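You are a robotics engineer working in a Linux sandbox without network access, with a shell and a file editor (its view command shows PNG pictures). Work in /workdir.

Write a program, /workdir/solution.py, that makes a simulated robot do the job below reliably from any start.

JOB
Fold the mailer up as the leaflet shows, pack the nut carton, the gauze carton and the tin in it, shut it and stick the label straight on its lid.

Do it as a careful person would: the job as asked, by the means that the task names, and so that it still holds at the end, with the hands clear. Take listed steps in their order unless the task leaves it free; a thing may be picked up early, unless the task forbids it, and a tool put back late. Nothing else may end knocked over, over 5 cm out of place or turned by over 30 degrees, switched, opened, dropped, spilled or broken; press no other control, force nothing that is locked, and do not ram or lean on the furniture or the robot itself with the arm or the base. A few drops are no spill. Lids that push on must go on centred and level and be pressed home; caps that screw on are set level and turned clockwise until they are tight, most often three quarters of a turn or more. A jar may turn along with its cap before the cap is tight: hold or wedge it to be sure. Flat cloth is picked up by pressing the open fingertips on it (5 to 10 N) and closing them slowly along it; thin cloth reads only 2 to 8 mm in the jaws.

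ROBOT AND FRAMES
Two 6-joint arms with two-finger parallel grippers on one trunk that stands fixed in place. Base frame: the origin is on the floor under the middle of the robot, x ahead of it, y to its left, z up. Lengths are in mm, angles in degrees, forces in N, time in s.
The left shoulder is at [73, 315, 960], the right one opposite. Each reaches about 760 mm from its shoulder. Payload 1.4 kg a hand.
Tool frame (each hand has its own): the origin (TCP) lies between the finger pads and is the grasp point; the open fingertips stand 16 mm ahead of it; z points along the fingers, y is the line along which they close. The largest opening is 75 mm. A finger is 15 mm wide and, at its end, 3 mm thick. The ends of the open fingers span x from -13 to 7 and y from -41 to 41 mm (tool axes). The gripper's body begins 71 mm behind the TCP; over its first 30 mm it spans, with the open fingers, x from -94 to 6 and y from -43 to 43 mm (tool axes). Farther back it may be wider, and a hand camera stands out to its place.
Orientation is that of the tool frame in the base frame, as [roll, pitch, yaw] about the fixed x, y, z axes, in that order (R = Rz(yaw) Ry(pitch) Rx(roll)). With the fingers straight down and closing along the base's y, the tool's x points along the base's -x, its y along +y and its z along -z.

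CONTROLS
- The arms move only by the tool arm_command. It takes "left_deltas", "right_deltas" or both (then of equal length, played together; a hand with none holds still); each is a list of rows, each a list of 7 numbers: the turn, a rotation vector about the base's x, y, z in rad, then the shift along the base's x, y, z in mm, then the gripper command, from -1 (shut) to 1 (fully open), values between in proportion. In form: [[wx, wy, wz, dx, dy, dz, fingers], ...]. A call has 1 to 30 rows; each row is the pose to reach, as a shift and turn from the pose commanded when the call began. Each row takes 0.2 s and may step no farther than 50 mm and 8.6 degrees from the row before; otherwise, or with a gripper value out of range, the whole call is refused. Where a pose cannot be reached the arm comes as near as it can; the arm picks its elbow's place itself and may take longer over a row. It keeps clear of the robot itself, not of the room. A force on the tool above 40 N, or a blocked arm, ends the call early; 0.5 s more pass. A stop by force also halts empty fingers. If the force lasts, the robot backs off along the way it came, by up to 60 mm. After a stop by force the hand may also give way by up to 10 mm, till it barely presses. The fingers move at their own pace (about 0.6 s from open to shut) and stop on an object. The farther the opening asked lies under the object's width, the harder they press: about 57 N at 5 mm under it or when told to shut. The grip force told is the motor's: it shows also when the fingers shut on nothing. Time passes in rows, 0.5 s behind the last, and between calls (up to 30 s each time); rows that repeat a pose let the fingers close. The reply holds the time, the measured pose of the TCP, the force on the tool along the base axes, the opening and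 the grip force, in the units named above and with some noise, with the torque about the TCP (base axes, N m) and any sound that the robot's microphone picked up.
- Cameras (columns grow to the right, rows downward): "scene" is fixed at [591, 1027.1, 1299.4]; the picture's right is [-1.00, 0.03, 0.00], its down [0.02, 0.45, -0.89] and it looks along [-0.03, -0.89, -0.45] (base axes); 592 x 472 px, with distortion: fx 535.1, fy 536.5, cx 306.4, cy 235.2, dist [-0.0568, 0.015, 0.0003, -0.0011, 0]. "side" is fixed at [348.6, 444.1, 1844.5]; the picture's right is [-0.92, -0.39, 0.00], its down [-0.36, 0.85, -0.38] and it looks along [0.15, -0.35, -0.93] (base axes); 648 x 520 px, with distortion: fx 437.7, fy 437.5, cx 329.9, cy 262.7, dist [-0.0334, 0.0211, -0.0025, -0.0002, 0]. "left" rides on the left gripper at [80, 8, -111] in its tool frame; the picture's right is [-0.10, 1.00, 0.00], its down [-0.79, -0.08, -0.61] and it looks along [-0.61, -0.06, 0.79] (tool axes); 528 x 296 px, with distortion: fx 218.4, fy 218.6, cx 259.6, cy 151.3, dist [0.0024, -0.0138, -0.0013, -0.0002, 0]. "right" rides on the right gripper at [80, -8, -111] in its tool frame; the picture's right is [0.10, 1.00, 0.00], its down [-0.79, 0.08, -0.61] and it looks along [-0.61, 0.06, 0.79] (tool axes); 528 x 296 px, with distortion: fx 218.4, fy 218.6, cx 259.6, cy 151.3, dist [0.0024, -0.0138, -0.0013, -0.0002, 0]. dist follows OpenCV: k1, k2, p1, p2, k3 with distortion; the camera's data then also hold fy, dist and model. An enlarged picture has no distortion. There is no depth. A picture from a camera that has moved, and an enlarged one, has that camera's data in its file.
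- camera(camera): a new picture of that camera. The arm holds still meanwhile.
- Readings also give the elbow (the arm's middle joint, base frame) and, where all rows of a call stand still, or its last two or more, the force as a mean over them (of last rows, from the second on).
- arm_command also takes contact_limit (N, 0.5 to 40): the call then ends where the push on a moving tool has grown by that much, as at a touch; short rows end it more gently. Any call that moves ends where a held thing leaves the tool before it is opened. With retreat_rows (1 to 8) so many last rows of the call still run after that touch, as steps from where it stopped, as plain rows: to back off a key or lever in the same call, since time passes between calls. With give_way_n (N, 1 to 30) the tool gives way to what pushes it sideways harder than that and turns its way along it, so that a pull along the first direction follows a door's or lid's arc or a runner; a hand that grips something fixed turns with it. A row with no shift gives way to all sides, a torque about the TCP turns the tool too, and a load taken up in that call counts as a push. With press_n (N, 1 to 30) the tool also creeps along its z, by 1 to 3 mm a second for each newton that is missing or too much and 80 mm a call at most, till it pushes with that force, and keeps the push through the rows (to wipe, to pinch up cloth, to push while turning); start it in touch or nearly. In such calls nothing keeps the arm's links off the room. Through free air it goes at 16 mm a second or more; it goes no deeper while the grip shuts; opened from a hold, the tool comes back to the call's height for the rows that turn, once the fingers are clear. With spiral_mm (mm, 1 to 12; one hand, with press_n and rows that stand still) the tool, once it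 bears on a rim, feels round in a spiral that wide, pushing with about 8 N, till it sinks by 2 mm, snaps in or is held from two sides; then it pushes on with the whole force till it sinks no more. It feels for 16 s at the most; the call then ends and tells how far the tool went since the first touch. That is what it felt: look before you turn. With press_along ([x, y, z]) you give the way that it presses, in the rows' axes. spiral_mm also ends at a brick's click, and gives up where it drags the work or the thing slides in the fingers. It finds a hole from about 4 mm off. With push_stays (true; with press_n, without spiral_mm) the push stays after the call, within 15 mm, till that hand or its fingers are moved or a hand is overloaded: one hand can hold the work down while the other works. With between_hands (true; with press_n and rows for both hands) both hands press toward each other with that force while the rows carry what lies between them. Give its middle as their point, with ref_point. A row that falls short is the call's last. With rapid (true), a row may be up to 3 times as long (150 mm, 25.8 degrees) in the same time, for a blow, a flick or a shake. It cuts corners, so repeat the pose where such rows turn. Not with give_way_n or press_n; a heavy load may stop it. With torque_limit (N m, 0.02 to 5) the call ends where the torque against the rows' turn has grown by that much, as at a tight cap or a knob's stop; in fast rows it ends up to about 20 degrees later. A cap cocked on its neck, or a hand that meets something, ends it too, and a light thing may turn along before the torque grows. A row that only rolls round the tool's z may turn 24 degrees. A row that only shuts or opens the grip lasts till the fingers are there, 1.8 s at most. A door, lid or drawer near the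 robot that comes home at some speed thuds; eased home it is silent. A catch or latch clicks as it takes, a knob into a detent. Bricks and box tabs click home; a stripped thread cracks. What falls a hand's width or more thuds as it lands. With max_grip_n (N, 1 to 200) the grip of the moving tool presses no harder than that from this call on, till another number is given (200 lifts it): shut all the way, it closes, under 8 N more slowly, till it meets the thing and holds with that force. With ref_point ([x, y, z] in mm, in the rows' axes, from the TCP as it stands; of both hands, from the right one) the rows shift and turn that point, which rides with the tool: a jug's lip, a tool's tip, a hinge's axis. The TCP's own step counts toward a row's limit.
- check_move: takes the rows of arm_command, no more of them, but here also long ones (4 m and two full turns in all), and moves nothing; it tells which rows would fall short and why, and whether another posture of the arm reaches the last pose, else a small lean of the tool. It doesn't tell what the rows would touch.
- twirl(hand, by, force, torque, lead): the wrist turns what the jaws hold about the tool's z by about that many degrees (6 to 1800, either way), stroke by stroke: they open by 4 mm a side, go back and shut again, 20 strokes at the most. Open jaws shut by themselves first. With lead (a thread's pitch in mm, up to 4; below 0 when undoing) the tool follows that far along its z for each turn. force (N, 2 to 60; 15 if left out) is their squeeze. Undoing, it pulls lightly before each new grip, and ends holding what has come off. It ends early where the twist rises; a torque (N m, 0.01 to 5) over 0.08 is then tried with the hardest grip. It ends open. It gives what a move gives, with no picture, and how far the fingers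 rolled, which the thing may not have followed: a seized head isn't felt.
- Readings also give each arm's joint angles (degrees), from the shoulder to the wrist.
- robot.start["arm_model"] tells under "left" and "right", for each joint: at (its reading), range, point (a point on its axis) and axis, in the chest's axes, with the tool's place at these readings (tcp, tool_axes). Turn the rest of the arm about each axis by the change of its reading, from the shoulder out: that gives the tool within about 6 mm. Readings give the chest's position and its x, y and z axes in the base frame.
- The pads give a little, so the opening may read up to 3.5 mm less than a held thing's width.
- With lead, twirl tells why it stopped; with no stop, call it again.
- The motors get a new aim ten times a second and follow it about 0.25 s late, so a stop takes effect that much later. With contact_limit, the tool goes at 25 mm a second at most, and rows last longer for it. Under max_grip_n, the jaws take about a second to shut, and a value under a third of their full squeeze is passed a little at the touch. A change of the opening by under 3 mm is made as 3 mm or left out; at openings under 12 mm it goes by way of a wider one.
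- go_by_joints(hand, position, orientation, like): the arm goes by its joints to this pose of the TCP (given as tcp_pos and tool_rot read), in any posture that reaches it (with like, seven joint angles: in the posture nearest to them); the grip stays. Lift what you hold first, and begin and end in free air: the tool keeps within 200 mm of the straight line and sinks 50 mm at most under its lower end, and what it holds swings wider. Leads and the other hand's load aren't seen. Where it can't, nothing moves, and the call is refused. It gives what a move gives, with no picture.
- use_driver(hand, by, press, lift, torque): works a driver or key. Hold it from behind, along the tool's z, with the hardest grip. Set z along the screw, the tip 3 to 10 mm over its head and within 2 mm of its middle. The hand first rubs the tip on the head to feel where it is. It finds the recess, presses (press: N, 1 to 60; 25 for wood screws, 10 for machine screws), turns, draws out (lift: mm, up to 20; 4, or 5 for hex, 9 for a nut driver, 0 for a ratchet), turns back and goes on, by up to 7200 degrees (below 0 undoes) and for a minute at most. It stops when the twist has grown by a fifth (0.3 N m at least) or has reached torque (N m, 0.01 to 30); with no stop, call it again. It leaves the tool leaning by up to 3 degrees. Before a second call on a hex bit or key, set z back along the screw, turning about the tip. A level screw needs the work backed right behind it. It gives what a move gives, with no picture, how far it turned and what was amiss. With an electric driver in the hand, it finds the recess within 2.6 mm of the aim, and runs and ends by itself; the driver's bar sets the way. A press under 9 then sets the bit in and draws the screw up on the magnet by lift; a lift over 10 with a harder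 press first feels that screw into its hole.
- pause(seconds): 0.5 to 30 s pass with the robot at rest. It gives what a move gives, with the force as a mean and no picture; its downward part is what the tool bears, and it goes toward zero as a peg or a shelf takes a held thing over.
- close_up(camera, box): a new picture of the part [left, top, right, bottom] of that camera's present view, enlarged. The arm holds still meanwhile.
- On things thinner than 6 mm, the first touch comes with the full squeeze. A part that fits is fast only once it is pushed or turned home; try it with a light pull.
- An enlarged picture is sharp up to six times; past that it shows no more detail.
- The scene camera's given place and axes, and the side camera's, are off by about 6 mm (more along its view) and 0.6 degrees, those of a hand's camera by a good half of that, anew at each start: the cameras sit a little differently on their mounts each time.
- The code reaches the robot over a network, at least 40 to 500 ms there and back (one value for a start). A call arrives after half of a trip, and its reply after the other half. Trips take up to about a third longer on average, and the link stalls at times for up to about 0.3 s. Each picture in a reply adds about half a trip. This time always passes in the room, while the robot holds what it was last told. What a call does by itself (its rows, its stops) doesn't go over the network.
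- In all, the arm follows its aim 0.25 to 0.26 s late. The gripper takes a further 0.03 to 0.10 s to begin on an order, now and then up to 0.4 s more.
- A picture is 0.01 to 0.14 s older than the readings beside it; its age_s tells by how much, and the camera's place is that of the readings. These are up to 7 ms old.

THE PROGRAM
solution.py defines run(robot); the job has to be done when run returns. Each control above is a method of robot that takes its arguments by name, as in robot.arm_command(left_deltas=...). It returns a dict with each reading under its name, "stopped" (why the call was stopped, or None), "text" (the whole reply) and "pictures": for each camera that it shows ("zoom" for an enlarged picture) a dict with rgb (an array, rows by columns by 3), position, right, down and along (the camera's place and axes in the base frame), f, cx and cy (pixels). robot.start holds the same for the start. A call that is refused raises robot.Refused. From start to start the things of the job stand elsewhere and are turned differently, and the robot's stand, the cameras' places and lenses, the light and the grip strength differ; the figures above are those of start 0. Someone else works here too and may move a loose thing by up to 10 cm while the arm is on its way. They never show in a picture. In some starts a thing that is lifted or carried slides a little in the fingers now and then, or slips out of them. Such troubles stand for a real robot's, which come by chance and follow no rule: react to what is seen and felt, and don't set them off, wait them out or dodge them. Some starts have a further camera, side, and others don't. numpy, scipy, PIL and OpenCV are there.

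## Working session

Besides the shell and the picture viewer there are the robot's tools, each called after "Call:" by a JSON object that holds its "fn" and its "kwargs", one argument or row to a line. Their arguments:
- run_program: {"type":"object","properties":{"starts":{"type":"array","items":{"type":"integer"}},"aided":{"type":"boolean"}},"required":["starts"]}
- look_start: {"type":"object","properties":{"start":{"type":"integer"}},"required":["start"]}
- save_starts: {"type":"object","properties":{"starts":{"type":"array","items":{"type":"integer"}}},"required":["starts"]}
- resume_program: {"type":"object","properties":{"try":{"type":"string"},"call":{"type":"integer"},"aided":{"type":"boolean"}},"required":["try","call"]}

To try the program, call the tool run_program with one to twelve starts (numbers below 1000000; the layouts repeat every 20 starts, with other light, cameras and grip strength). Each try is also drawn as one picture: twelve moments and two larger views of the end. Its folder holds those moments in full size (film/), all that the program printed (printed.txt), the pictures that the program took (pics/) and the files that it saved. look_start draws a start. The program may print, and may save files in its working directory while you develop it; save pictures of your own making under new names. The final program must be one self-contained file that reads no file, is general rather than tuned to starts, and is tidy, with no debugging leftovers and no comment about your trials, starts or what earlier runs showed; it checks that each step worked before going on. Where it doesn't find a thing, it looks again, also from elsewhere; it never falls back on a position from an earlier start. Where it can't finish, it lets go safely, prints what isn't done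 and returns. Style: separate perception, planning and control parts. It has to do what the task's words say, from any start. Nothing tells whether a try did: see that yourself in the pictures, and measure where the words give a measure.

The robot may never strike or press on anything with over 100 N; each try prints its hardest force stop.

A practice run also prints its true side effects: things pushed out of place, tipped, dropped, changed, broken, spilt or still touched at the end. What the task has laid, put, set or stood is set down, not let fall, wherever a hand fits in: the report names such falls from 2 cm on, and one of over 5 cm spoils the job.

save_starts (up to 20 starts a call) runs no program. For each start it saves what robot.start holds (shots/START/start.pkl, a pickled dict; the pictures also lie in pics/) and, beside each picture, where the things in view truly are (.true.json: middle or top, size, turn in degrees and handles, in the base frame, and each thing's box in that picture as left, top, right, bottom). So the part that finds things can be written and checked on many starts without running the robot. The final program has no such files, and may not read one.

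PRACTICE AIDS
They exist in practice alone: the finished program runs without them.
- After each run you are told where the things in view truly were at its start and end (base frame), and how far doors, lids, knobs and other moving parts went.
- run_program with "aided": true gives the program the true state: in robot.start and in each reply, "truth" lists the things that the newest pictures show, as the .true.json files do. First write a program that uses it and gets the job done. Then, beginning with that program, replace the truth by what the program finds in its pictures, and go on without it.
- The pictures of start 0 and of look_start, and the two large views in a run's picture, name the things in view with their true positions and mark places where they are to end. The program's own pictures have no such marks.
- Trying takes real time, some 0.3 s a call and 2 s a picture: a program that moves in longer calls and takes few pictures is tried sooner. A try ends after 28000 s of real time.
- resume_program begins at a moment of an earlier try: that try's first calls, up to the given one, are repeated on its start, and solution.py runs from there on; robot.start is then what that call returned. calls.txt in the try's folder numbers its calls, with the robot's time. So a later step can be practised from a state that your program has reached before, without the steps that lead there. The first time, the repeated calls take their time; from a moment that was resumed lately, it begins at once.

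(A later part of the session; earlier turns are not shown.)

```bash
cd /workdir; ls; wc -l src/*.py
```

```text
blank_rect.png
exp_back.py
exp_shut.py
exp_start.py
fake.py
fake_more.py
film.sh
fk.sh
hd.sh
lay.py
leaflet.png
lg.sh
lib.py
log.txt
mk.sh
pics
runs
shots
solution.py
src
start0
tools
truths.pkl
   212 src/ctl.py
   169 src/dev.py
   128 src/geo.py
   673 src/job.py
   166 src/model.py
   693 src/plan.py
   264 src/see.py
   392 src/world.py
  2697 total
```

```bash
cd /workdir; cat src/job.py
```

```text
ITEM_GRIP = 8.0
PARKED = (0, 8, 100, 45, 90, 0)
SURVEY = [(-22, 0, 85, 85, 90, 0), (8, -20, 110, 85, 90, 0), (28, 0, 85, 80, 90, 0), (52, 0, 85, 80, 90, 0)]
HOVERS = [(-60, 0, 130, .1, 0, 0, 75), (-30, 0, 60, .2, 0, 0, 0), (-60, 60, 110, .4, -.4, -60, 75),
          (-60, -60, 110, .4, .4, 60, 75), (30, 0, 90, .7, 0, 0, 0), (-100, 0, 50, 0, -.3, 70, 75), (0, 30, 60, .4, .3, -70, 75)]
BOX_PLACE = vec(392, 17, -88)
FRONT_EDGE = ('tilt', 'back'), 'front', (-40, -123.9), (.08, 1)
HOLDS = {'edge': [(0, 5, 85), (.3, 25, 85), (.6, 45, 85)], 'front': [(0, 40, 24), (.3, 60, 24), (.6, 78, 24)],
         'back': [(0, 150, 0), (.3, 195, 0)]}
FLAP_STATES = ((0, 0), (0, 20), (-3, 40), (-5, 60), (-7, 75), (-9, 91), (5, 77), (20, 62), (36, 47), (20, 47))


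class Hands:
    """The single strokes of the two hands, and the looks between them."""

    def __init__(self, rig):
        self.rig, self.world = rig, rig.world
        self.planner, self.holding = Planner(self.world), set()
        self.former, self.doubted, self.label_grip = self.world.folds, {}, None

    def other_arm(self, hand):
        other = OTHER[hand]
        return self.planner.arm_cloud(other, self.rig.tool(other), self.rig.gap[other], self.rig.push[other])

    def travel(self, hand, goal):
        rig = self.rig
        rig.regain(hand)
        for _ in range(2):
            way = self.planner.route(hand, rig.goal[hand], goal.pose, max(goal.gap, rig.opening(hand)), self.other_arm(hand))
            rig.move({hand: [Goal(link_frames(hand, q)[6], goal.gap) for q in way]}, speed=45, turn=8)
            if not rig.regain(hand):
                return

    def park(self, hand):
        """Take a hand that holds nothing out of the other one's way."""
        pose = link_frames(hand, PARKED)[6]
        if hand not in self.holding and apart(self.rig.goal[hand], pose)[0] > 20:
            self.travel(hand, Goal(pose, 0))

    def views(self, swing=0):
        """Pictures of the mailer from the fixed cameras and from the hands that are free."""
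        rig, frames = self.rig, self.world.panels()
        points = np.vstack([apply(frames[name], PANEL_POINTS[name][::5]) for name in PANELS])
        middle = (points.min(0) + points.max(0)) / 2
        around = (points[:, None] + block(-35, 35, -35, 35, 0, 35)).reshape(-1, 3)
        free = [hand for hand in HANDS if hand not in self.holding]
        for hand in sorted(free, key=lambda h: rig.goal[h][2, 3]):
            stroke = viewing(hand, middle, (swing - 55) * SIDE[hand], 46, 470)
            self.travel(hand, self.planner.choose(hand, *stroke, self.other_arm(hand))[1][0])
        return [rig.picture(camera, around) for camera in self.world.palettes if camera in free or camera not in HANDS]

    def look(self):
        """Fit the mailer's model to new pictures; if it fits poorly, to more of them from elsewhere."""
        world, views = self.world, []
        before = world.x, world.cov
        for swing in 0, 40:
            world.x, world.cov = (values.copy() for values in before)
            views += self.views(swing)
            fit = self.see(views)
            if fit > GOOD_FIT:
                break
        if fit < GOOD_FIT / 2:
            raise Failed('the mailer cannot be made out')
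        self.former = world.folds

    def peer(self, hand, spot, dip, distance, reach):
        """An enlarged picture of what lies round a spot, from the hand's camera."""
        bearing = np.degrees(np.arctan2(*(spot - BASE[hand])[1::-1]))
        self.travel(hand, self.plan(hand, viewing(hand, spot, bearing, dip, distance, range(-120, 121, 40)))[0])
        return self.rig.picture(hand, spot + block(-reach, reach, -reach, reach, 0, 20))

    def doubt(self, name, pose):
        """A thing does not show in its pose: call the stroke off, unless a closer look has already found it there."""
        if apart(self.doubted.get(name, np.eye(4)), pose)[0] > 4:
            self.doubted[name] = pose
            raise Moved(f'the {name} has been moved')

    def approach(self, hand, goal):
        """Go to the start of a stroke, and see from there that the mailer is still in its place."""
        self.travel(hand, goal)
        if not self.holding:
            score, samples = likeness(self.world, [self.rig.picture(hand)], slack=2.5).sum(1)
            self.trace(f'near {score / max(samples, 1):.2f}/{samples:.0f}', hand)
            if score < 0.25 * samples - 3:
                self.doubt('mailer', self.world.ground)

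    def see(self, views):
        return track_mailer(self.world, views, self.former)

    def drag(self, places, table_edge):
        rig = self.rig
        paths = {hand: self.planner.choose(hand, *dragging(self.world, hand, places, table_edge))[1] for hand in HANDS}
        self.park('right')
        for hand in HANDS:
            self.approach(hand, paths[hand][0])
        rig.move({hand: path[1:4] for hand, path in paths.items()}, speed=5)
        rig.move({hand: path[4:-1] for hand, path in paths.items()}, speed=10)
        rig.move({hand: [Goal(rig.tool(hand)), path[-1]] for hand, path in paths.items()}, speed=10)
        self.world.may_have_slid(10, 5, places[-1])

    def pair(self, hand, options, path, spots, force):
        """Plan a stroke, and a hold for the other hand that keeps clear of it."""
        other, planner = OTHER[hand], self.planner
        away = self.world.ground[:3, 0] * SIDE[other] - UP
        spot = apply(self.world.ground, (*spots[0][1:], CARD))
        kept_free, plans = planner.arm_cloud(other, placed(aim(away, -UP), spot), 0), []
        for extent in (40, 90, 1000):
            try:
                cost, work = planner.choose(hand, options, path, kept_free[np.linalg.norm(kept_free - spot, axis=1) < extent])
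                held = [g for g in work if not g.alone]
                more, hold = planner.choose(other, *holding(self.world, other, spots, force, [g.folds for g in held[::2]]),
                                            planner.swept(hand, held))
            except Failed:
                continue
            plans.append((cost + more, work, hold[:4]))
            if more < 1.5:
                break
        if not plans:
            raise Failed('no room for both hands')
        return min(plans, key=lambda plan: plan[0])[1:]

    def hold(self, hand, hold):
        self.park(OTHER[hand])
        self.approach(hand, hold[0])
        self.rig.move({hand: hold[1:2]}, speed=8)
        self.rig.settle(hand)
        self.rig.move({hand: hold[2:]}, speed=5)
        self.holding.add(hand)

    def let_go(self, hand, hold):
        self.rig.move({hand: [hold[-1].pose] + hold[-2::-1]}, speed=10)
        self.holding.discard(hand)

    def pry(self, hand, force, angle):
        """Lift the blank's front edge while the other hand holds the back wall, so that the back crease yields."""
        rig, other = self.rig, OTHER[hand]
        work, hold = self.pair(hand, *prying(self.world, *FRONT_EDGE, force, angle), HOLDS['edge'], 20)
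        self.hold(other, hold)
        self.travel(hand, work[0])
        for _ in range(4):
            rig.move({hand: work[1:2]}, speed=10)
            rig.move({hand: work[2:4]}, speed=2)
            rig.move({hand: work[4:]}, speed=3)
            rig.wait(8)
            self.trace('pry', hand)
            if not rig.met_nothing(hand):
                rig.move({hand: [work[5], Goal(frame(p=-2.5 * work[5].push) @ work[5].pose), work[0]]}, speed=8)
                break
            rig.move({hand: [Goal(frame(p=30 * UP) @ rig.goal[hand]), work[0]]}, speed=12)
        self.let_go(other, hold)
        self.world.expect('back', 8, 6)
        self.world.expect('tilt', 4, 6)

    def take(self, hand, angle=62):
        """Grip the front wall by its raised edge, which bends the back crease; set the base down and bend the front one."""
        rig, other = self.rig, OTHER[hand]
        states = [dict(tilt=a, back=max(a, 30), front=angle - a) for a in np.linspace(angle, 0, 4)[1:]]
        states += [dict(tilt=0, back=30, front=a) for a in (85, 108, 85, 64)]
        work, hold = self.pair(hand, *taking(self.world, *FRONT_EDGE, 5, angle, states), HOLDS['edge'], 20)
        self.hold(other, hold)
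        self.travel(hand, work[0])
        rig.move({hand: work[1:2]}, speed=10)
        rig.move({hand: work[2:10] + [Goal(work[10].pose, CARD), work[10]]}, speed=4, dwell=3, max_grip_n=40)
        rig.wait(6)
        for crease in FRONT_EDGE[0]:
            self.world.expect(crease, angle)
        self.check_grip(hand, CARD, 'front wall')
        self.let_go(other, hold)
        self.park(other)
        rig.move({hand: [Goal(g.pose, 0, -3 * UP) for g in work[11:-2]]}, speed=5)
        rig.wait(10)
        self.trace('front', hand)
        rig.move({hand: work[-2:] + [Goal(work[-1].pose, 36)]}, speed=5, dwell=3)
        rig.move({hand: [work[-1].pose @ frame(p=-45 * UP)]}, speed=10)
        for name, value in ('tilt', 25), ('back', 25), ('front', 56):
            self.world.expect(name, value)

    def crease(self, hand, work, name):
        """Play a stroke that overfolds a crease, with a rest at its peak."""
        rig = self.rig
        top = max(range(len(work)), key=lambda i: work[i].folds.get(name, -90))
        self.approach(hand, work[0])
        for i in range(1, top + 1, 4):
            rig.move({hand: work[i:min(i + 4, top + 1)]}, speed=6)
            self.trace(name, hand)
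        rig.wait(10)
        self.trace('peak', hand)
        rig.move({hand: work[top + 1:]}, speed=8)
        self.world.expect(name, 0.59 * work[top].folds[name], 10)

    def sweep(self, hand, wall, angle, squeeze):
        work, hold = self.pair(hand, *sweeping(self.world, wall, angle, squeeze), HOLDS[wall], 20)
        self.hold(OTHER[hand], hold)
        self.world.expect('tilt', 0)
        self.crease(hand, work, wall)
        self.let_go(OTHER[hand], hold)
        self.world.expect('tilt', self.world.folds['back'] * (self.world.folds['back'] < 45), 4)
        for tag in ACROSS:
            self.world.expect(wall + '_ear' + tag, -5)

    def plan(self, hand, stroke):
        self.park(OTHER[hand])
        return self.planner.choose(hand, *stroke, self.other_arm(hand))[1]

    def grasp(self, hand, wall, states):
        rig, work = self.rig, self.plan(hand, grasping(self.world, hand, wall, states))
        self.approach(hand, work[0])
        rig.move({hand: work[1:2]}, speed=8)
        rig.settle(hand)
        rig.move({hand: [Goal(work[1].pose, 0)]}, dwell=6, max_grip_n=40)
        self.check_grip(hand, CARD, wall + ' wall')
        rig.move({hand: [Goal(work[1].pose, 0, -8 * UP), Goal(work[2].pose, 0, -8 * UP)]}, speed=4, turn=3)
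        for name, angle in states[0].items():
            self.world.expect(name, angle, 3)
        self.world.may_have_slid(3, 2)
        self.holding.add(hand)

    def release(self, hand, back=70):
        """Stop pushing, open the fingers if they grip, and draw back."""
        rig, opening = self.rig, self.rig.opening(hand)
        rig.move({hand: [rig.tool(hand)]})
        if 0.8 < opening < 20 and all(rig.grip(hand, 36) < 31 for _ in range(2)):
            raise Failed(f'the {hand} hand does not open')
        self.holding.discard(hand)
        for pose in rig.goal[hand] @ frame(p=-back * UP), frame(p=back * UP) @ rig.goal[hand]:
            if self.planner.reaches(hand, pose):
                return rig.move({hand: [pose]}, speed=10)

    def check_grip(self, hand, width, what):
        self.trace(f'grip {self.rig.opening(hand)}', hand)
        if not max(1, width - 5) < self.rig.opening(hand) < width + 3:
            raise Failed(f'the {what} is not in the fingers')

    def shift(self, hand, place):
        """Carry the gripped mailer to this place."""
        rig, start = self.rig, self.world.ground
        poses = [blend(start, place, s) @ inverse(start) @ rig.goal[hand] for s in np.linspace(0, 1, 5)]
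        rig.move({hand: [frame(p=6 * UP) @ P for P in poses] + [poses[-1], Goal(poses[-1], 0, -8 * UP)]}, speed=10)
        self.world.may_have_slid(4, 2, place)

    def turn(self, hand, name, angle):
        self.crease(hand, self.plan(hand, turning(self.world, name, angle)), name)

    def raise_flap(self, hand, tag):
        """The other hand, which grips the mailer, rolls it aside, and brings it down again once a finger is under the flap."""
        rig, other, work = self.rig, OTHER[hand], self.plan(hand, raising(self.world, tag))
        held = carrying(self.world, rig.goal[other], 'base', [{}] + [{'roll': g.folds['roll']} for g in work])[1:]
        rig.move({other: [rig.goal[other], held[0]]}, speed=5, turn=3)
        self.trace('lifted', other)
        self.travel(hand, work[0])
        rig.move({hand: work[1:3]}, speed=5)
        self.trace('under', hand)
        for i in range(3, len(work) - 4):
            rig.move({hand: [work[i]], other: [Goal(held[i], 0, -np.interp(i, (3, 6, 8), (3, 12, 6)) * UP)]}, speed=4, turn=2)
            self.trace('lower', hand)
        rig.wait(6)
        rig.move({hand: work[-4:]}, speed=8)
        self.world.expect('outer' + tag, 48)

    def roll(self, hand, tag):
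        rig, work = self.rig, self.plan(hand, rolling(self.world, tag))
        self.travel(hand, work[0])
        for i in range(1, len(work) - 1, 4):
            rig.move({hand: work[i:min(i + 4, len(work) - 1)]}, speed=5)
            self.trace('roll', hand)
        rig.sounds.clear()
        deep = work[-2].pose
        raised = frame(p=8 * UP) @ deep
        rig.move({hand: [Goal(deep, 28), Goal(raised, 9.0, 3 * UP)]}, speed=1, dwell=4, max_grip_n=200)
        self.trace(f'pinch {rig.opening(hand)}', hand)
        rig.move({hand: [Goal(raised, 9.0, -8 * UP)]}, dwell=4)
        self.trace(f'press {rig.opening(hand)}', hand)
        self.release(hand, 100)
        for name in work[-1].folds:
            self.world.expect(name, 90, 8)
        for force in 9, 13:
            if rig.sounds.count('click') < 2:
                self.press(hand, (82 * ACROSS[tag], 0, 74), 0, force)
        return rig.sounds.count('click')

    def press(self, hand, spot, gap, force):
        work = self.plan(hand, pressing(self.world, hand, *spot, gap, force, 0))
        self.hold(hand, work)
        self.trace('pressing', hand)
        self.let_go(hand, work)

    def pack(self, hand, name, pose):
        """Carry an item from this pose into the mailer; if that fails, back again."""
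        rig, width = self.rig, ITEMS[name][0]
        work = self.plan(hand, packing(self.world, name, pose))
        self.travel(hand, work[0])
        seen = find_thing([rig.picture(hand)], name, pose, 30, 0.5)
        self.trace(f'seen {seen is not None and apply(inverse(pose), seen[:3, 3])}', hand)
        if seen is None or apart(seen, pose)[0] > 10:
            self.doubt(name, pose)
        self.descend(hand, work[1:3])
        rig.grip(hand, 0, ITEM_GRIP)
        self.planner.laden.add(hand)
        try:
            self.check_grip(hand, width, name)
            rig.move({hand: [work[3].pose]}, speed=12)
< truncated lines 304-368 >
...ce):
        work = self.plan(hand, closing(self.world, hand, (0, 212), (min(self.world.folds['lid'], 82), 86, 90), force))
        self.approach(hand, work[0])
        self.rig.move({hand: work[1:-2]}, speed=4)
        self.rig.wait(10)
        self.rig.move({hand: work[-2:]}, speed=6)
        self.world.expect('lid', 90)
        self.world.expect('tuck', 89)

    def peel(self, hand, label):
        rig, work = self.rig, self.plan(hand, peeling(label))
        self.travel(hand, work[0])
        rig.settle(hand)
        rig.move({hand: work[1:2]}, speed=4)
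        rig.settle(hand)
        rig.grip(hand, 0, 40)
        self.planner.laden.add(hand)
        self.label_grip = flush_grip(label, work[1].pose)
        rig.move({hand: work[2:]}, speed=4)

    def check_label(self, hand):
        """See with the other hand's camera that the fingers hold the label, and whether it has slid in them."""
        expected = self.rig.tool(hand) @ inverse(self.label_grip) @ about(vec(0, -LABEL_HOLD, 0), (-1, 0, 0), LABEL_DROOP)
        self.holding.add(hand)
        for dip in 82, 65:
            seen = find_thing([self.peer(OTHER[hand], expected[:3, 3], dip, 260, 80)], 'label', expected, 30, 0.4)
            if seen is not None:
                slide = inverse(expected) @ seen
                self.trace(f'label {slide[:2, 3]} {yaw_of(slide):.1f}', hand)
                if any(np.greater(apart(seen, expected), (7, 2.5))):
                    self.label_grip = inverse(slide) @ self.label_grip
                return
        self.planner.laden.remove(hand)
        raise Failed('the label is not in the fingers')

    def lay(self, hand):
        """Lay the label on the lid; the other hand holds it down while the fingers draw out."""
        rig, other = self.rig, OTHER[hand]
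        self.approach(hand, self.plan(hand, laying(self.world, self.label_grip))[0])
        self.check_label(hand)
        rig.move({hand: self.plan(hand, laying(self.world, self.label_grip))}, speed=4)
        self.planner.laden.remove(hand)
        hold = self.plan(other, pressing(self.world, other, *(LABEL_SPOT + (0, 13, -1)), 0, 6, 25))
        self.hold(other, hold)
        rig.grip(hand, 8)
        rig.move({hand: [rig.goal[hand] @ frame(p=-45 * UP)]}, speed=2)
        self.holding.remove(hand)
        self.let_go(other, hold)


class Job(Hands):
    """The steps of the job, each checked and, if need be, repeated."""

    def __init__(self, rig):
        super().__init__(rig)
        self.found, self.table_edge, self.board, self.home = {}, None, None, None

    def until(self, done, what, *attempts, ready=None):
        """Make attempts, with a look after each, until the step is done. One that is called off because the mailer
        has been moved is made anew."""
        kept, todo, moves, reason = set(self.holding), list(attempts), 0, ''
        while not done():
            if not todo:
                raise Failed(what + reason)
            attempt = todo.pop(0)
            try:
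                if ready:
                    ready()
                attempt()
            except Failed as failure:
                self.trace(f'FAILED {failure}', 'left')
                reason, moves = f' ({failure})', moves + isinstance(failure, Moved)
                if isinstance(failure, Moved) and moves < 3:
                    todo.insert(0, attempt)
                for hand in sorted(set(HANDS) - kept, key=lambda h: h in self.holding):
                    with suppress(Failed):
                        self.release(hand, 50)
            self.world.may_have_slid(3, 2)
            self.look()

    def past(self, name, angle):
        return lambda: self.world.folds[name] >= angle

    def survey(self):
        rig, world, views = self.rig, self.world, []
        for pair in zip(SURVEY, SURVEY[::-1]):
            rig.move({hand: [Goal(link_frames(hand, s)[6], 0) for s in np.linspace(joints_for(hand, rig.goal[hand]), q, 5)]
                      for hand, q in zip(HANDS, pair)}, speed=45, turn=8, dwell=3)
            views += [rig.picture(hand) for hand in HANDS]
        views += [rig.picture(camera) for camera in rig.cameras if camera not in HANDS]
        if not survey_blank(world, views):
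            raise Failed('the flat mailer is not to be seen')
        self.map_table(views)
        middle = np.clip(world.ground[:3, 3], (390, -60, 0), (440, 60, TABLE))
        tips = []
        for hand in HANDS:
            rig.goal[hand] = rig.tool(hand)
        for hand, hover in product(HANDS, HOVERS):
            with suppress(Failed):
                self.travel(hand, self.plan(hand, hovering(hand, middle, *hover))[0])
                if hover[2] == 60:
                    gap = hover[-1] / 2 + 15
                    tips.append(rig.picture(hand, apply(rig.tool(hand), [(6, -gap, -5), (6, gap, 45)])))
                    world.observe_fingertips(tips[-1])
                views.append(rig.picture(hand))
                world.observe(views[-1:])
        world.observe(views, 4, afresh=True)
        for view in tips:
            world.observe_fingertips(view)
        self.map_table(views[:2 * len(SURVEY)])
        return views, tips

    def map_table(self, views):
        views = [self.world.adopt(view) for view in views if view.camera in HANDS]
        colours = mosaic(views, TABLE)
        self.table_edge, leaflet = find_table_edge(colours, self.world.ground), find_leaflet(colours)
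        if leaflet is not None:
            self.planner.avoid('leaflet', leaflet)
        for name in THINGS:
            if not self.spot(name, views):
                self.search(name)
        gauze, tin, nut = (self.found[name][:3, 3] for name in ITEMS)
        across = np.degrees(np.arctan2(*(tin - nut)[1::-1])) + 90
        self.board = flat_frame(*gauze[:2], across)
        self.planner.avoid('board', apply(self.board, LADEN_BOARD))
        self.planner.avoid('feeder', apply(self.found['label'], FEEDER))

    def spot(self, name, views, place=(480, 0), reach=570):
        """Note where these views show a thing. Returns whether they do."""
        on_board = self.board is None or all(np.abs(apply(inverse(self.board), (*place, 0)))[:2] < (70, 130))
        level = LABEL_LEVEL if name == 'label' else TABLE + BOARD * on_board
        pose = find_thing(views, name, flat_frame(*place, -90, level), reach)
        if pose is not None:
            self.found[name] = pose
        return pose is not None

    def search(self, name):
        for hand, joints in product(HANDS, SURVEY):
            with suppress(Failed):
                self.park(OTHER[hand])
                self.travel(hand, Goal(link_frames(hand, np.add(joints, (-12, 0, 0, 0, 0, 0)))[6], 0))
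                if self.spot(name, [self.rig.picture(hand)]):
                    return
        raise Failed(f'the {name} is not to be seen')

    def locate(self, hand, name):
        """A thing's pose, from a close look."""
        for dip in 62, 62, 70, 54:
            last = self.found[name][:3, 3]
            if not self.spot(name, [self.peer(hand, last, dip, 250, 100)], last[:2], 130):
                self.search(name)
            elif np.linalg.norm(self.found[name][:3, 3] - last) < 35:
                return self.found[name]
        raise Failed(f'the {name} cannot be made out')

    def shows(self, hand, name, level):
        """Whether a look from above shows a thing within the mailer's walls, at this height."""
        plane = self.world.ground @ frame(p=level * UP)
        pose = find_thing([self.peer(hand, plane[:3, 3], 78, 340 - level, 110)], name, plane, 90, 0.5)
        self.trace(f'shows {name} {pose is not None and (apply(inverse(plane), pose[:3, 3])[:2], round(yaw_of(inverse(plane) @ pose)))}', hand)
        return pose is not None and all(np.abs(apply(inverse(plane), pose[:3, 3]))[:2] < (78, 50))

    def near(self, place, mm, degrees):
        return lambda: all(np.less(apart(self.world.ground, flat_frame(*place)), (mm, degrees)))

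    def drag_home(self):
        way = self.planner.way_home(self.home, self.table_edge)
        parts = int(np.ceil((len(way) - 1) / 7))
        self.drag(way[:1 + int(np.ceil((len(way) - 1) / parts))], self.table_edge)

    def carry(self, place):
        hand = 'left' if self.world.ground[1, 3] + place[1] > -60 else 'right'
        upright = dict(tilt=0, front=88)
        self.grasp(hand, 'front', [upright, dict(upright, place=tuple(place))])
        self.shift(hand, flat_frame(*place))
        self.release(hand)

    def bring(self, place, mm=16, degrees=7):
        """Bring the mailer back to this place if it has strayed from it."""
        move = partial(self.carry, place) if self.world.folds['front'] > 40 else self.drag_home
        self.until(self.near(place, mm, degrees), 'the mailer does not come into reach', *[move] * 4)

    def centre_blank(self):
        self.home = self.planner.home()
        self.until(self.near(self.home, 40, 20), 'the flat mailer does not come into reach', *[self.drag_home] * 12)
        with suppress(Failed):
            self.bring(self.home, 8, 3)
        if not self.near(self.home, 8, 3)():
            self.home = self.world.x[[0, 1, 5]]

    def raise_long_walls(self):
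        until = partial(self.until, ready=partial(self.bring, self.home, 20, 9))
        until(self.past('back', 3.5), 'the front edge does not lift', *(partial(self.pry, 'left', force, 33) for force in (8, 9, 10)))
        until(self.past('front', 25), 'the front wall is not caught', *[partial(self.take, 'left')] * 4)
        until(self.past('front', 82), 'the front wall does not stay up',
              *(partial(self.sweep, 'left', 'front', *how) for how in ((150, 4), (156, 6), (162, 8))))
        until(self.past('back', 68), 'the back wall does not stay up',
              *(partial(self.sweep, 'left', 'back', angle, 0) for angle in (148, 150, 146)))

    def fold_in(self, hand, name, angle):
        self.until(self.past(name, 72), f'the {name} does not stay folded',
                   *(partial(self.turn, hand, name, angle + more) for more in (0, 5, 10)))

    def grasp_wall(self, hand, wall, place, *later):
        """Grip a wall, with the mailer near this place and so that it can be carried through the later states."""
        states = [{'tilt': 0, wall: 88, **state} for state in ({}, *later)]
        self.until(lambda: hand in self.holding, f'the {wall} wall is not gripped', *[partial(self.grasp, hand, wall, states)] * 3,
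                   ready=partial(self.bring, place, 25, 10))

    def lock_side(self, hand, tag):
        world, names = self.world, [name + tag for name in ('outer', 'top', 'inner')]
        self.until(self.past(names[0], 30), 'the side flap does not rise', *[partial(self.raise_flap, hand, tag)] * 3)
        self.until(lambda: sum(world.folds[name] for name in names) > 258, 'the side wall does not lock',
                   *[partial(self.roll, hand, tag)] * 3)
        for name, angle in zip(names + ['front_ear' + tag, 'back_ear' + tag], (89.7, 83, 96.5, 89.5, 89.5)):
            world.expect(name, angle, 0.5)

    def build_left_side(self):
        self.grasp_wall('right', 'front', self.home)
        self.fold_in('left', 'front_earL', 154)
        self.release('right')
        self.world.expect('front', None, 4)
        self.look()
        self.grasp_wall('right', 'back', self.home, dict(roll=12))
        self.fold_in('left', 'back_earL', 156)
        self.lock_side('left', 'L')
        self.release('right')
        self.look()

    def build_right_side(self):
        y = np.clip(self.planner.solids['feeder'][:, 1].max() + 335, self.home[1], self.home[1] + 120)
        place = HOME[0], y, -92
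        self.grasp_wall('left', 'front', self.home, dict(place=place, roll=-16))
        self.shift('left', flat_frame(*place))
        self.look()
        self.fold_in('right', 'back_earR', 150)
        self.fold_in('right', 'front_earR', 148)
        self.lock_side('right', 'R')
        self.shift('left', flat_frame(*BOX_PLACE))
        self.release('left')
        self.look()

    def pack_items(self):
        def attempt(name, hand, aside):
            self.bring(BOX_PLACE + (0, aside, 0), 20 if aside else 60)
            self.pack(hand, name, self.locate(hand, name))

        for name in ITEMS:
            ways = ('left', 0), ('left', -45), ('left', 0), ('right', 0), ('left', -70)
            self.until(partial(self.shows, 'left', name, CARD), f'the {name} is not packed',
                       *(partial(attempt, name, *way) for way in ways))

    def fold_wings(self):
        self.bring(BOX_PLACE)
        for hand, name in ('right', 'wingR'), ('left', 'wingL'):
            self.grasp_wall(OTHER[hand], 'front', BOX_PLACE)
            self.fold_in(hand, name, 150)
            self.release(OTHER[hand])
            self.look()

    def steady_box(self):
        if 'right' not in self.holding:
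            if self.world.folds['lid'] < 20:
                self.bring(BOX_PLACE)
            lids = [dict(lid=a) for a in (0, 45, 88)]
            self.hold('right', self.plan('right', pressing(self.world, 'right', 81, 20, 74, 0, 11, 35, lids))[:3])

    def shut_lid(self):
        until = partial(self.until, ready=self.steady_box)
        until(self.past('tuck', 38), 'the tuck flap does not stay folded', *[partial(self.crease_flap, 'left')] * 3)
        until(self.past('lid', 35), 'the lid does not stay bent', *[partial(self.bend_lid, 'left')] * 3)
        until(self.past('lid', 64), 'the tuck flap does not go in', *[partial(self.tuck_in, 'left')] * 4)
        self.until(self.past('lid', 88), 'the lid does not stay shut', *(partial(self.press_lid, 'right', force) for force in (6, 9, 12)))

    def stick_label(self):
        def attempt():
            if 'right' not in self.planner.laden:
                self.peel('right', self.locate('right', 'label'))
            self.lay('right')

        def smooth():
            while spots:
                self.press('left', LABEL_SPOT + (0, spots[-1], -1), 36, 8)
                spots.pop()

        spots, labelled = [4, 32, -24], partial(self.shows, 'left', 'label', LABEL_SPOT[2])
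        self.until(labelled, 'the label is not on the lid', *[attempt] * 4)
        self.until(lambda: not spots and labelled(), 'the label does not stick', smooth, smooth, smooth)

    STEPS = (survey, centre_blank, raise_long_walls, build_left_side, build_right_side, pack_items, fold_wings, shut_lid,
             stick_label)

    def work(self):
        for number, step in enumerate(self.STEPS):
            try:
                step(self)
            except (Failed, self.rig.robot.Refused) as failure:
                print(f'Stopped: {failure}. Not done:', ', '.join(s.__name__.replace('_', ' ') for s in self.STEPS[number:]))
                for hand in HANDS:
                    with suppress(Failed, self.rig.robot.Refused):
                        self.release(hand)
                return


def run(robot):
    Job(Rig(robot, World())).work()
```

```bash
cd /workdir; sed -n 302,370p src/job.py
```

```text
            self.check_grip(hand, width, name)
            rig.move({hand: [work[3].pose]}, speed=12)
            self.approach(hand, Goal(work[4].pose, 0))
            self.check_grip(hand, width, name)
            self.descend(hand, work[5:])
        except Failed:
            if rig.opening(hand) > 10 and apart(rig.goal[hand], work[2].pose)[0] > 5:
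                self.travel(hand, Goal(work[3].pose, 0))
                self.descend(hand, work[1:3])
            self.planner.laden.remove(hand)
            rig.grip(hand, work[2].gap)
            raise
        self.trace(f'set {rig.opening(hand)}', hand)
        rig.grip(hand, work[7].gap)
        self.planner.laden.remove(hand)
        rig.move({hand: [frame(p=24 * UP) @ work[7].pose, work[4].pose]}, speed=8)

    def descend(self, hand, goals):
        self.rig.move({hand: [goals[0].pose]}, speed=10)
        self.rig.settle(hand)
        self.rig.move({hand: [goal.pose for goal in goals[1:]]}, speed=4)

    def crease_flap(self, hand):
        """Fold the tuck flap in the grip while the lid stands, and start the lid's crease with it."""
        rig = self.rig
        work = self.plan(hand, grasping(self.world, hand, 'tuck', [dict(lid=a, tuck=t) for a, t in FLAP_STATES]))
        self.travel(hand, work[0])
        rig.move({hand: work[1:2]}, speed=8)
        rig.settle(hand)
        rig.grip(hand, 0, 40)
        self.check_grip(hand, CARD, 'tuck flap')
        rig.move({hand: work[2:8]}, speed=5, turn=4)
        rig.wait(10)
        rig.move({hand: work[8:]}, speed=5, turn=4)
        self.release(hand)
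        self.world.expect('tuck', 51, 6)
        self.world.expect('lid', 13, 6)

    def bend_lid(self, hand):
        now = self.world.folds['lid']
        angles = [now, *(a for a in (28, 40, 55, 70) if a > now + 5), 80, 64, 50]
        self.crease(hand, self.plan(hand, closing(self.world, hand, (15, 216), angles, 1.5)), 'lid')

    def tuck_in(self, hand):
        rig, world, other = self.rig, self.world, OTHER[hand]
        work = self.plan(hand, tucking(world, hand))
        self.travel(hand, work[0])
        rig.move({hand: work[1:]}, speed=5)
        rig.wait(10)
        self.trace('dipped', hand)
        world.expect('lid', 44)
        world.expect('tuck', 120)
        self.holding = {hand}
        rig.move({other: [rig.tool(other), frame(p=(0, 15 * SIDE[other], 25)) @ rig.tool(other)]}, speed=8)
        press = self.plan(other, closing(world, other, (55 * SIDE[hand], 190), (44, 55, 65, 76, 86), 2.5))
        self.travel(other, press[0])
        rig.move({other: press[1:-3]}, speed=4)
        self.trace('pressed', other)
        rig.move({hand: [rig.goal[hand] @ frame(p=-back * UP) for back in (20, 60)]}, speed=3)
        rig.move({other: press[-3:-2]}, speed=4)
        self.trace('down', other)
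        rig.move({other: press[-2:]}, speed=8)
        self.holding.clear()
        world.expect('lid', 78)
        world.expect('tuck', 99)

    def press_lid(self, hand, force):
        work = self.plan(hand, closing(self.world, hand, (0, 212), (min(self.world.folds['lid'], 82), 86, 90), force))
        self.approach(hand, work[0])
```

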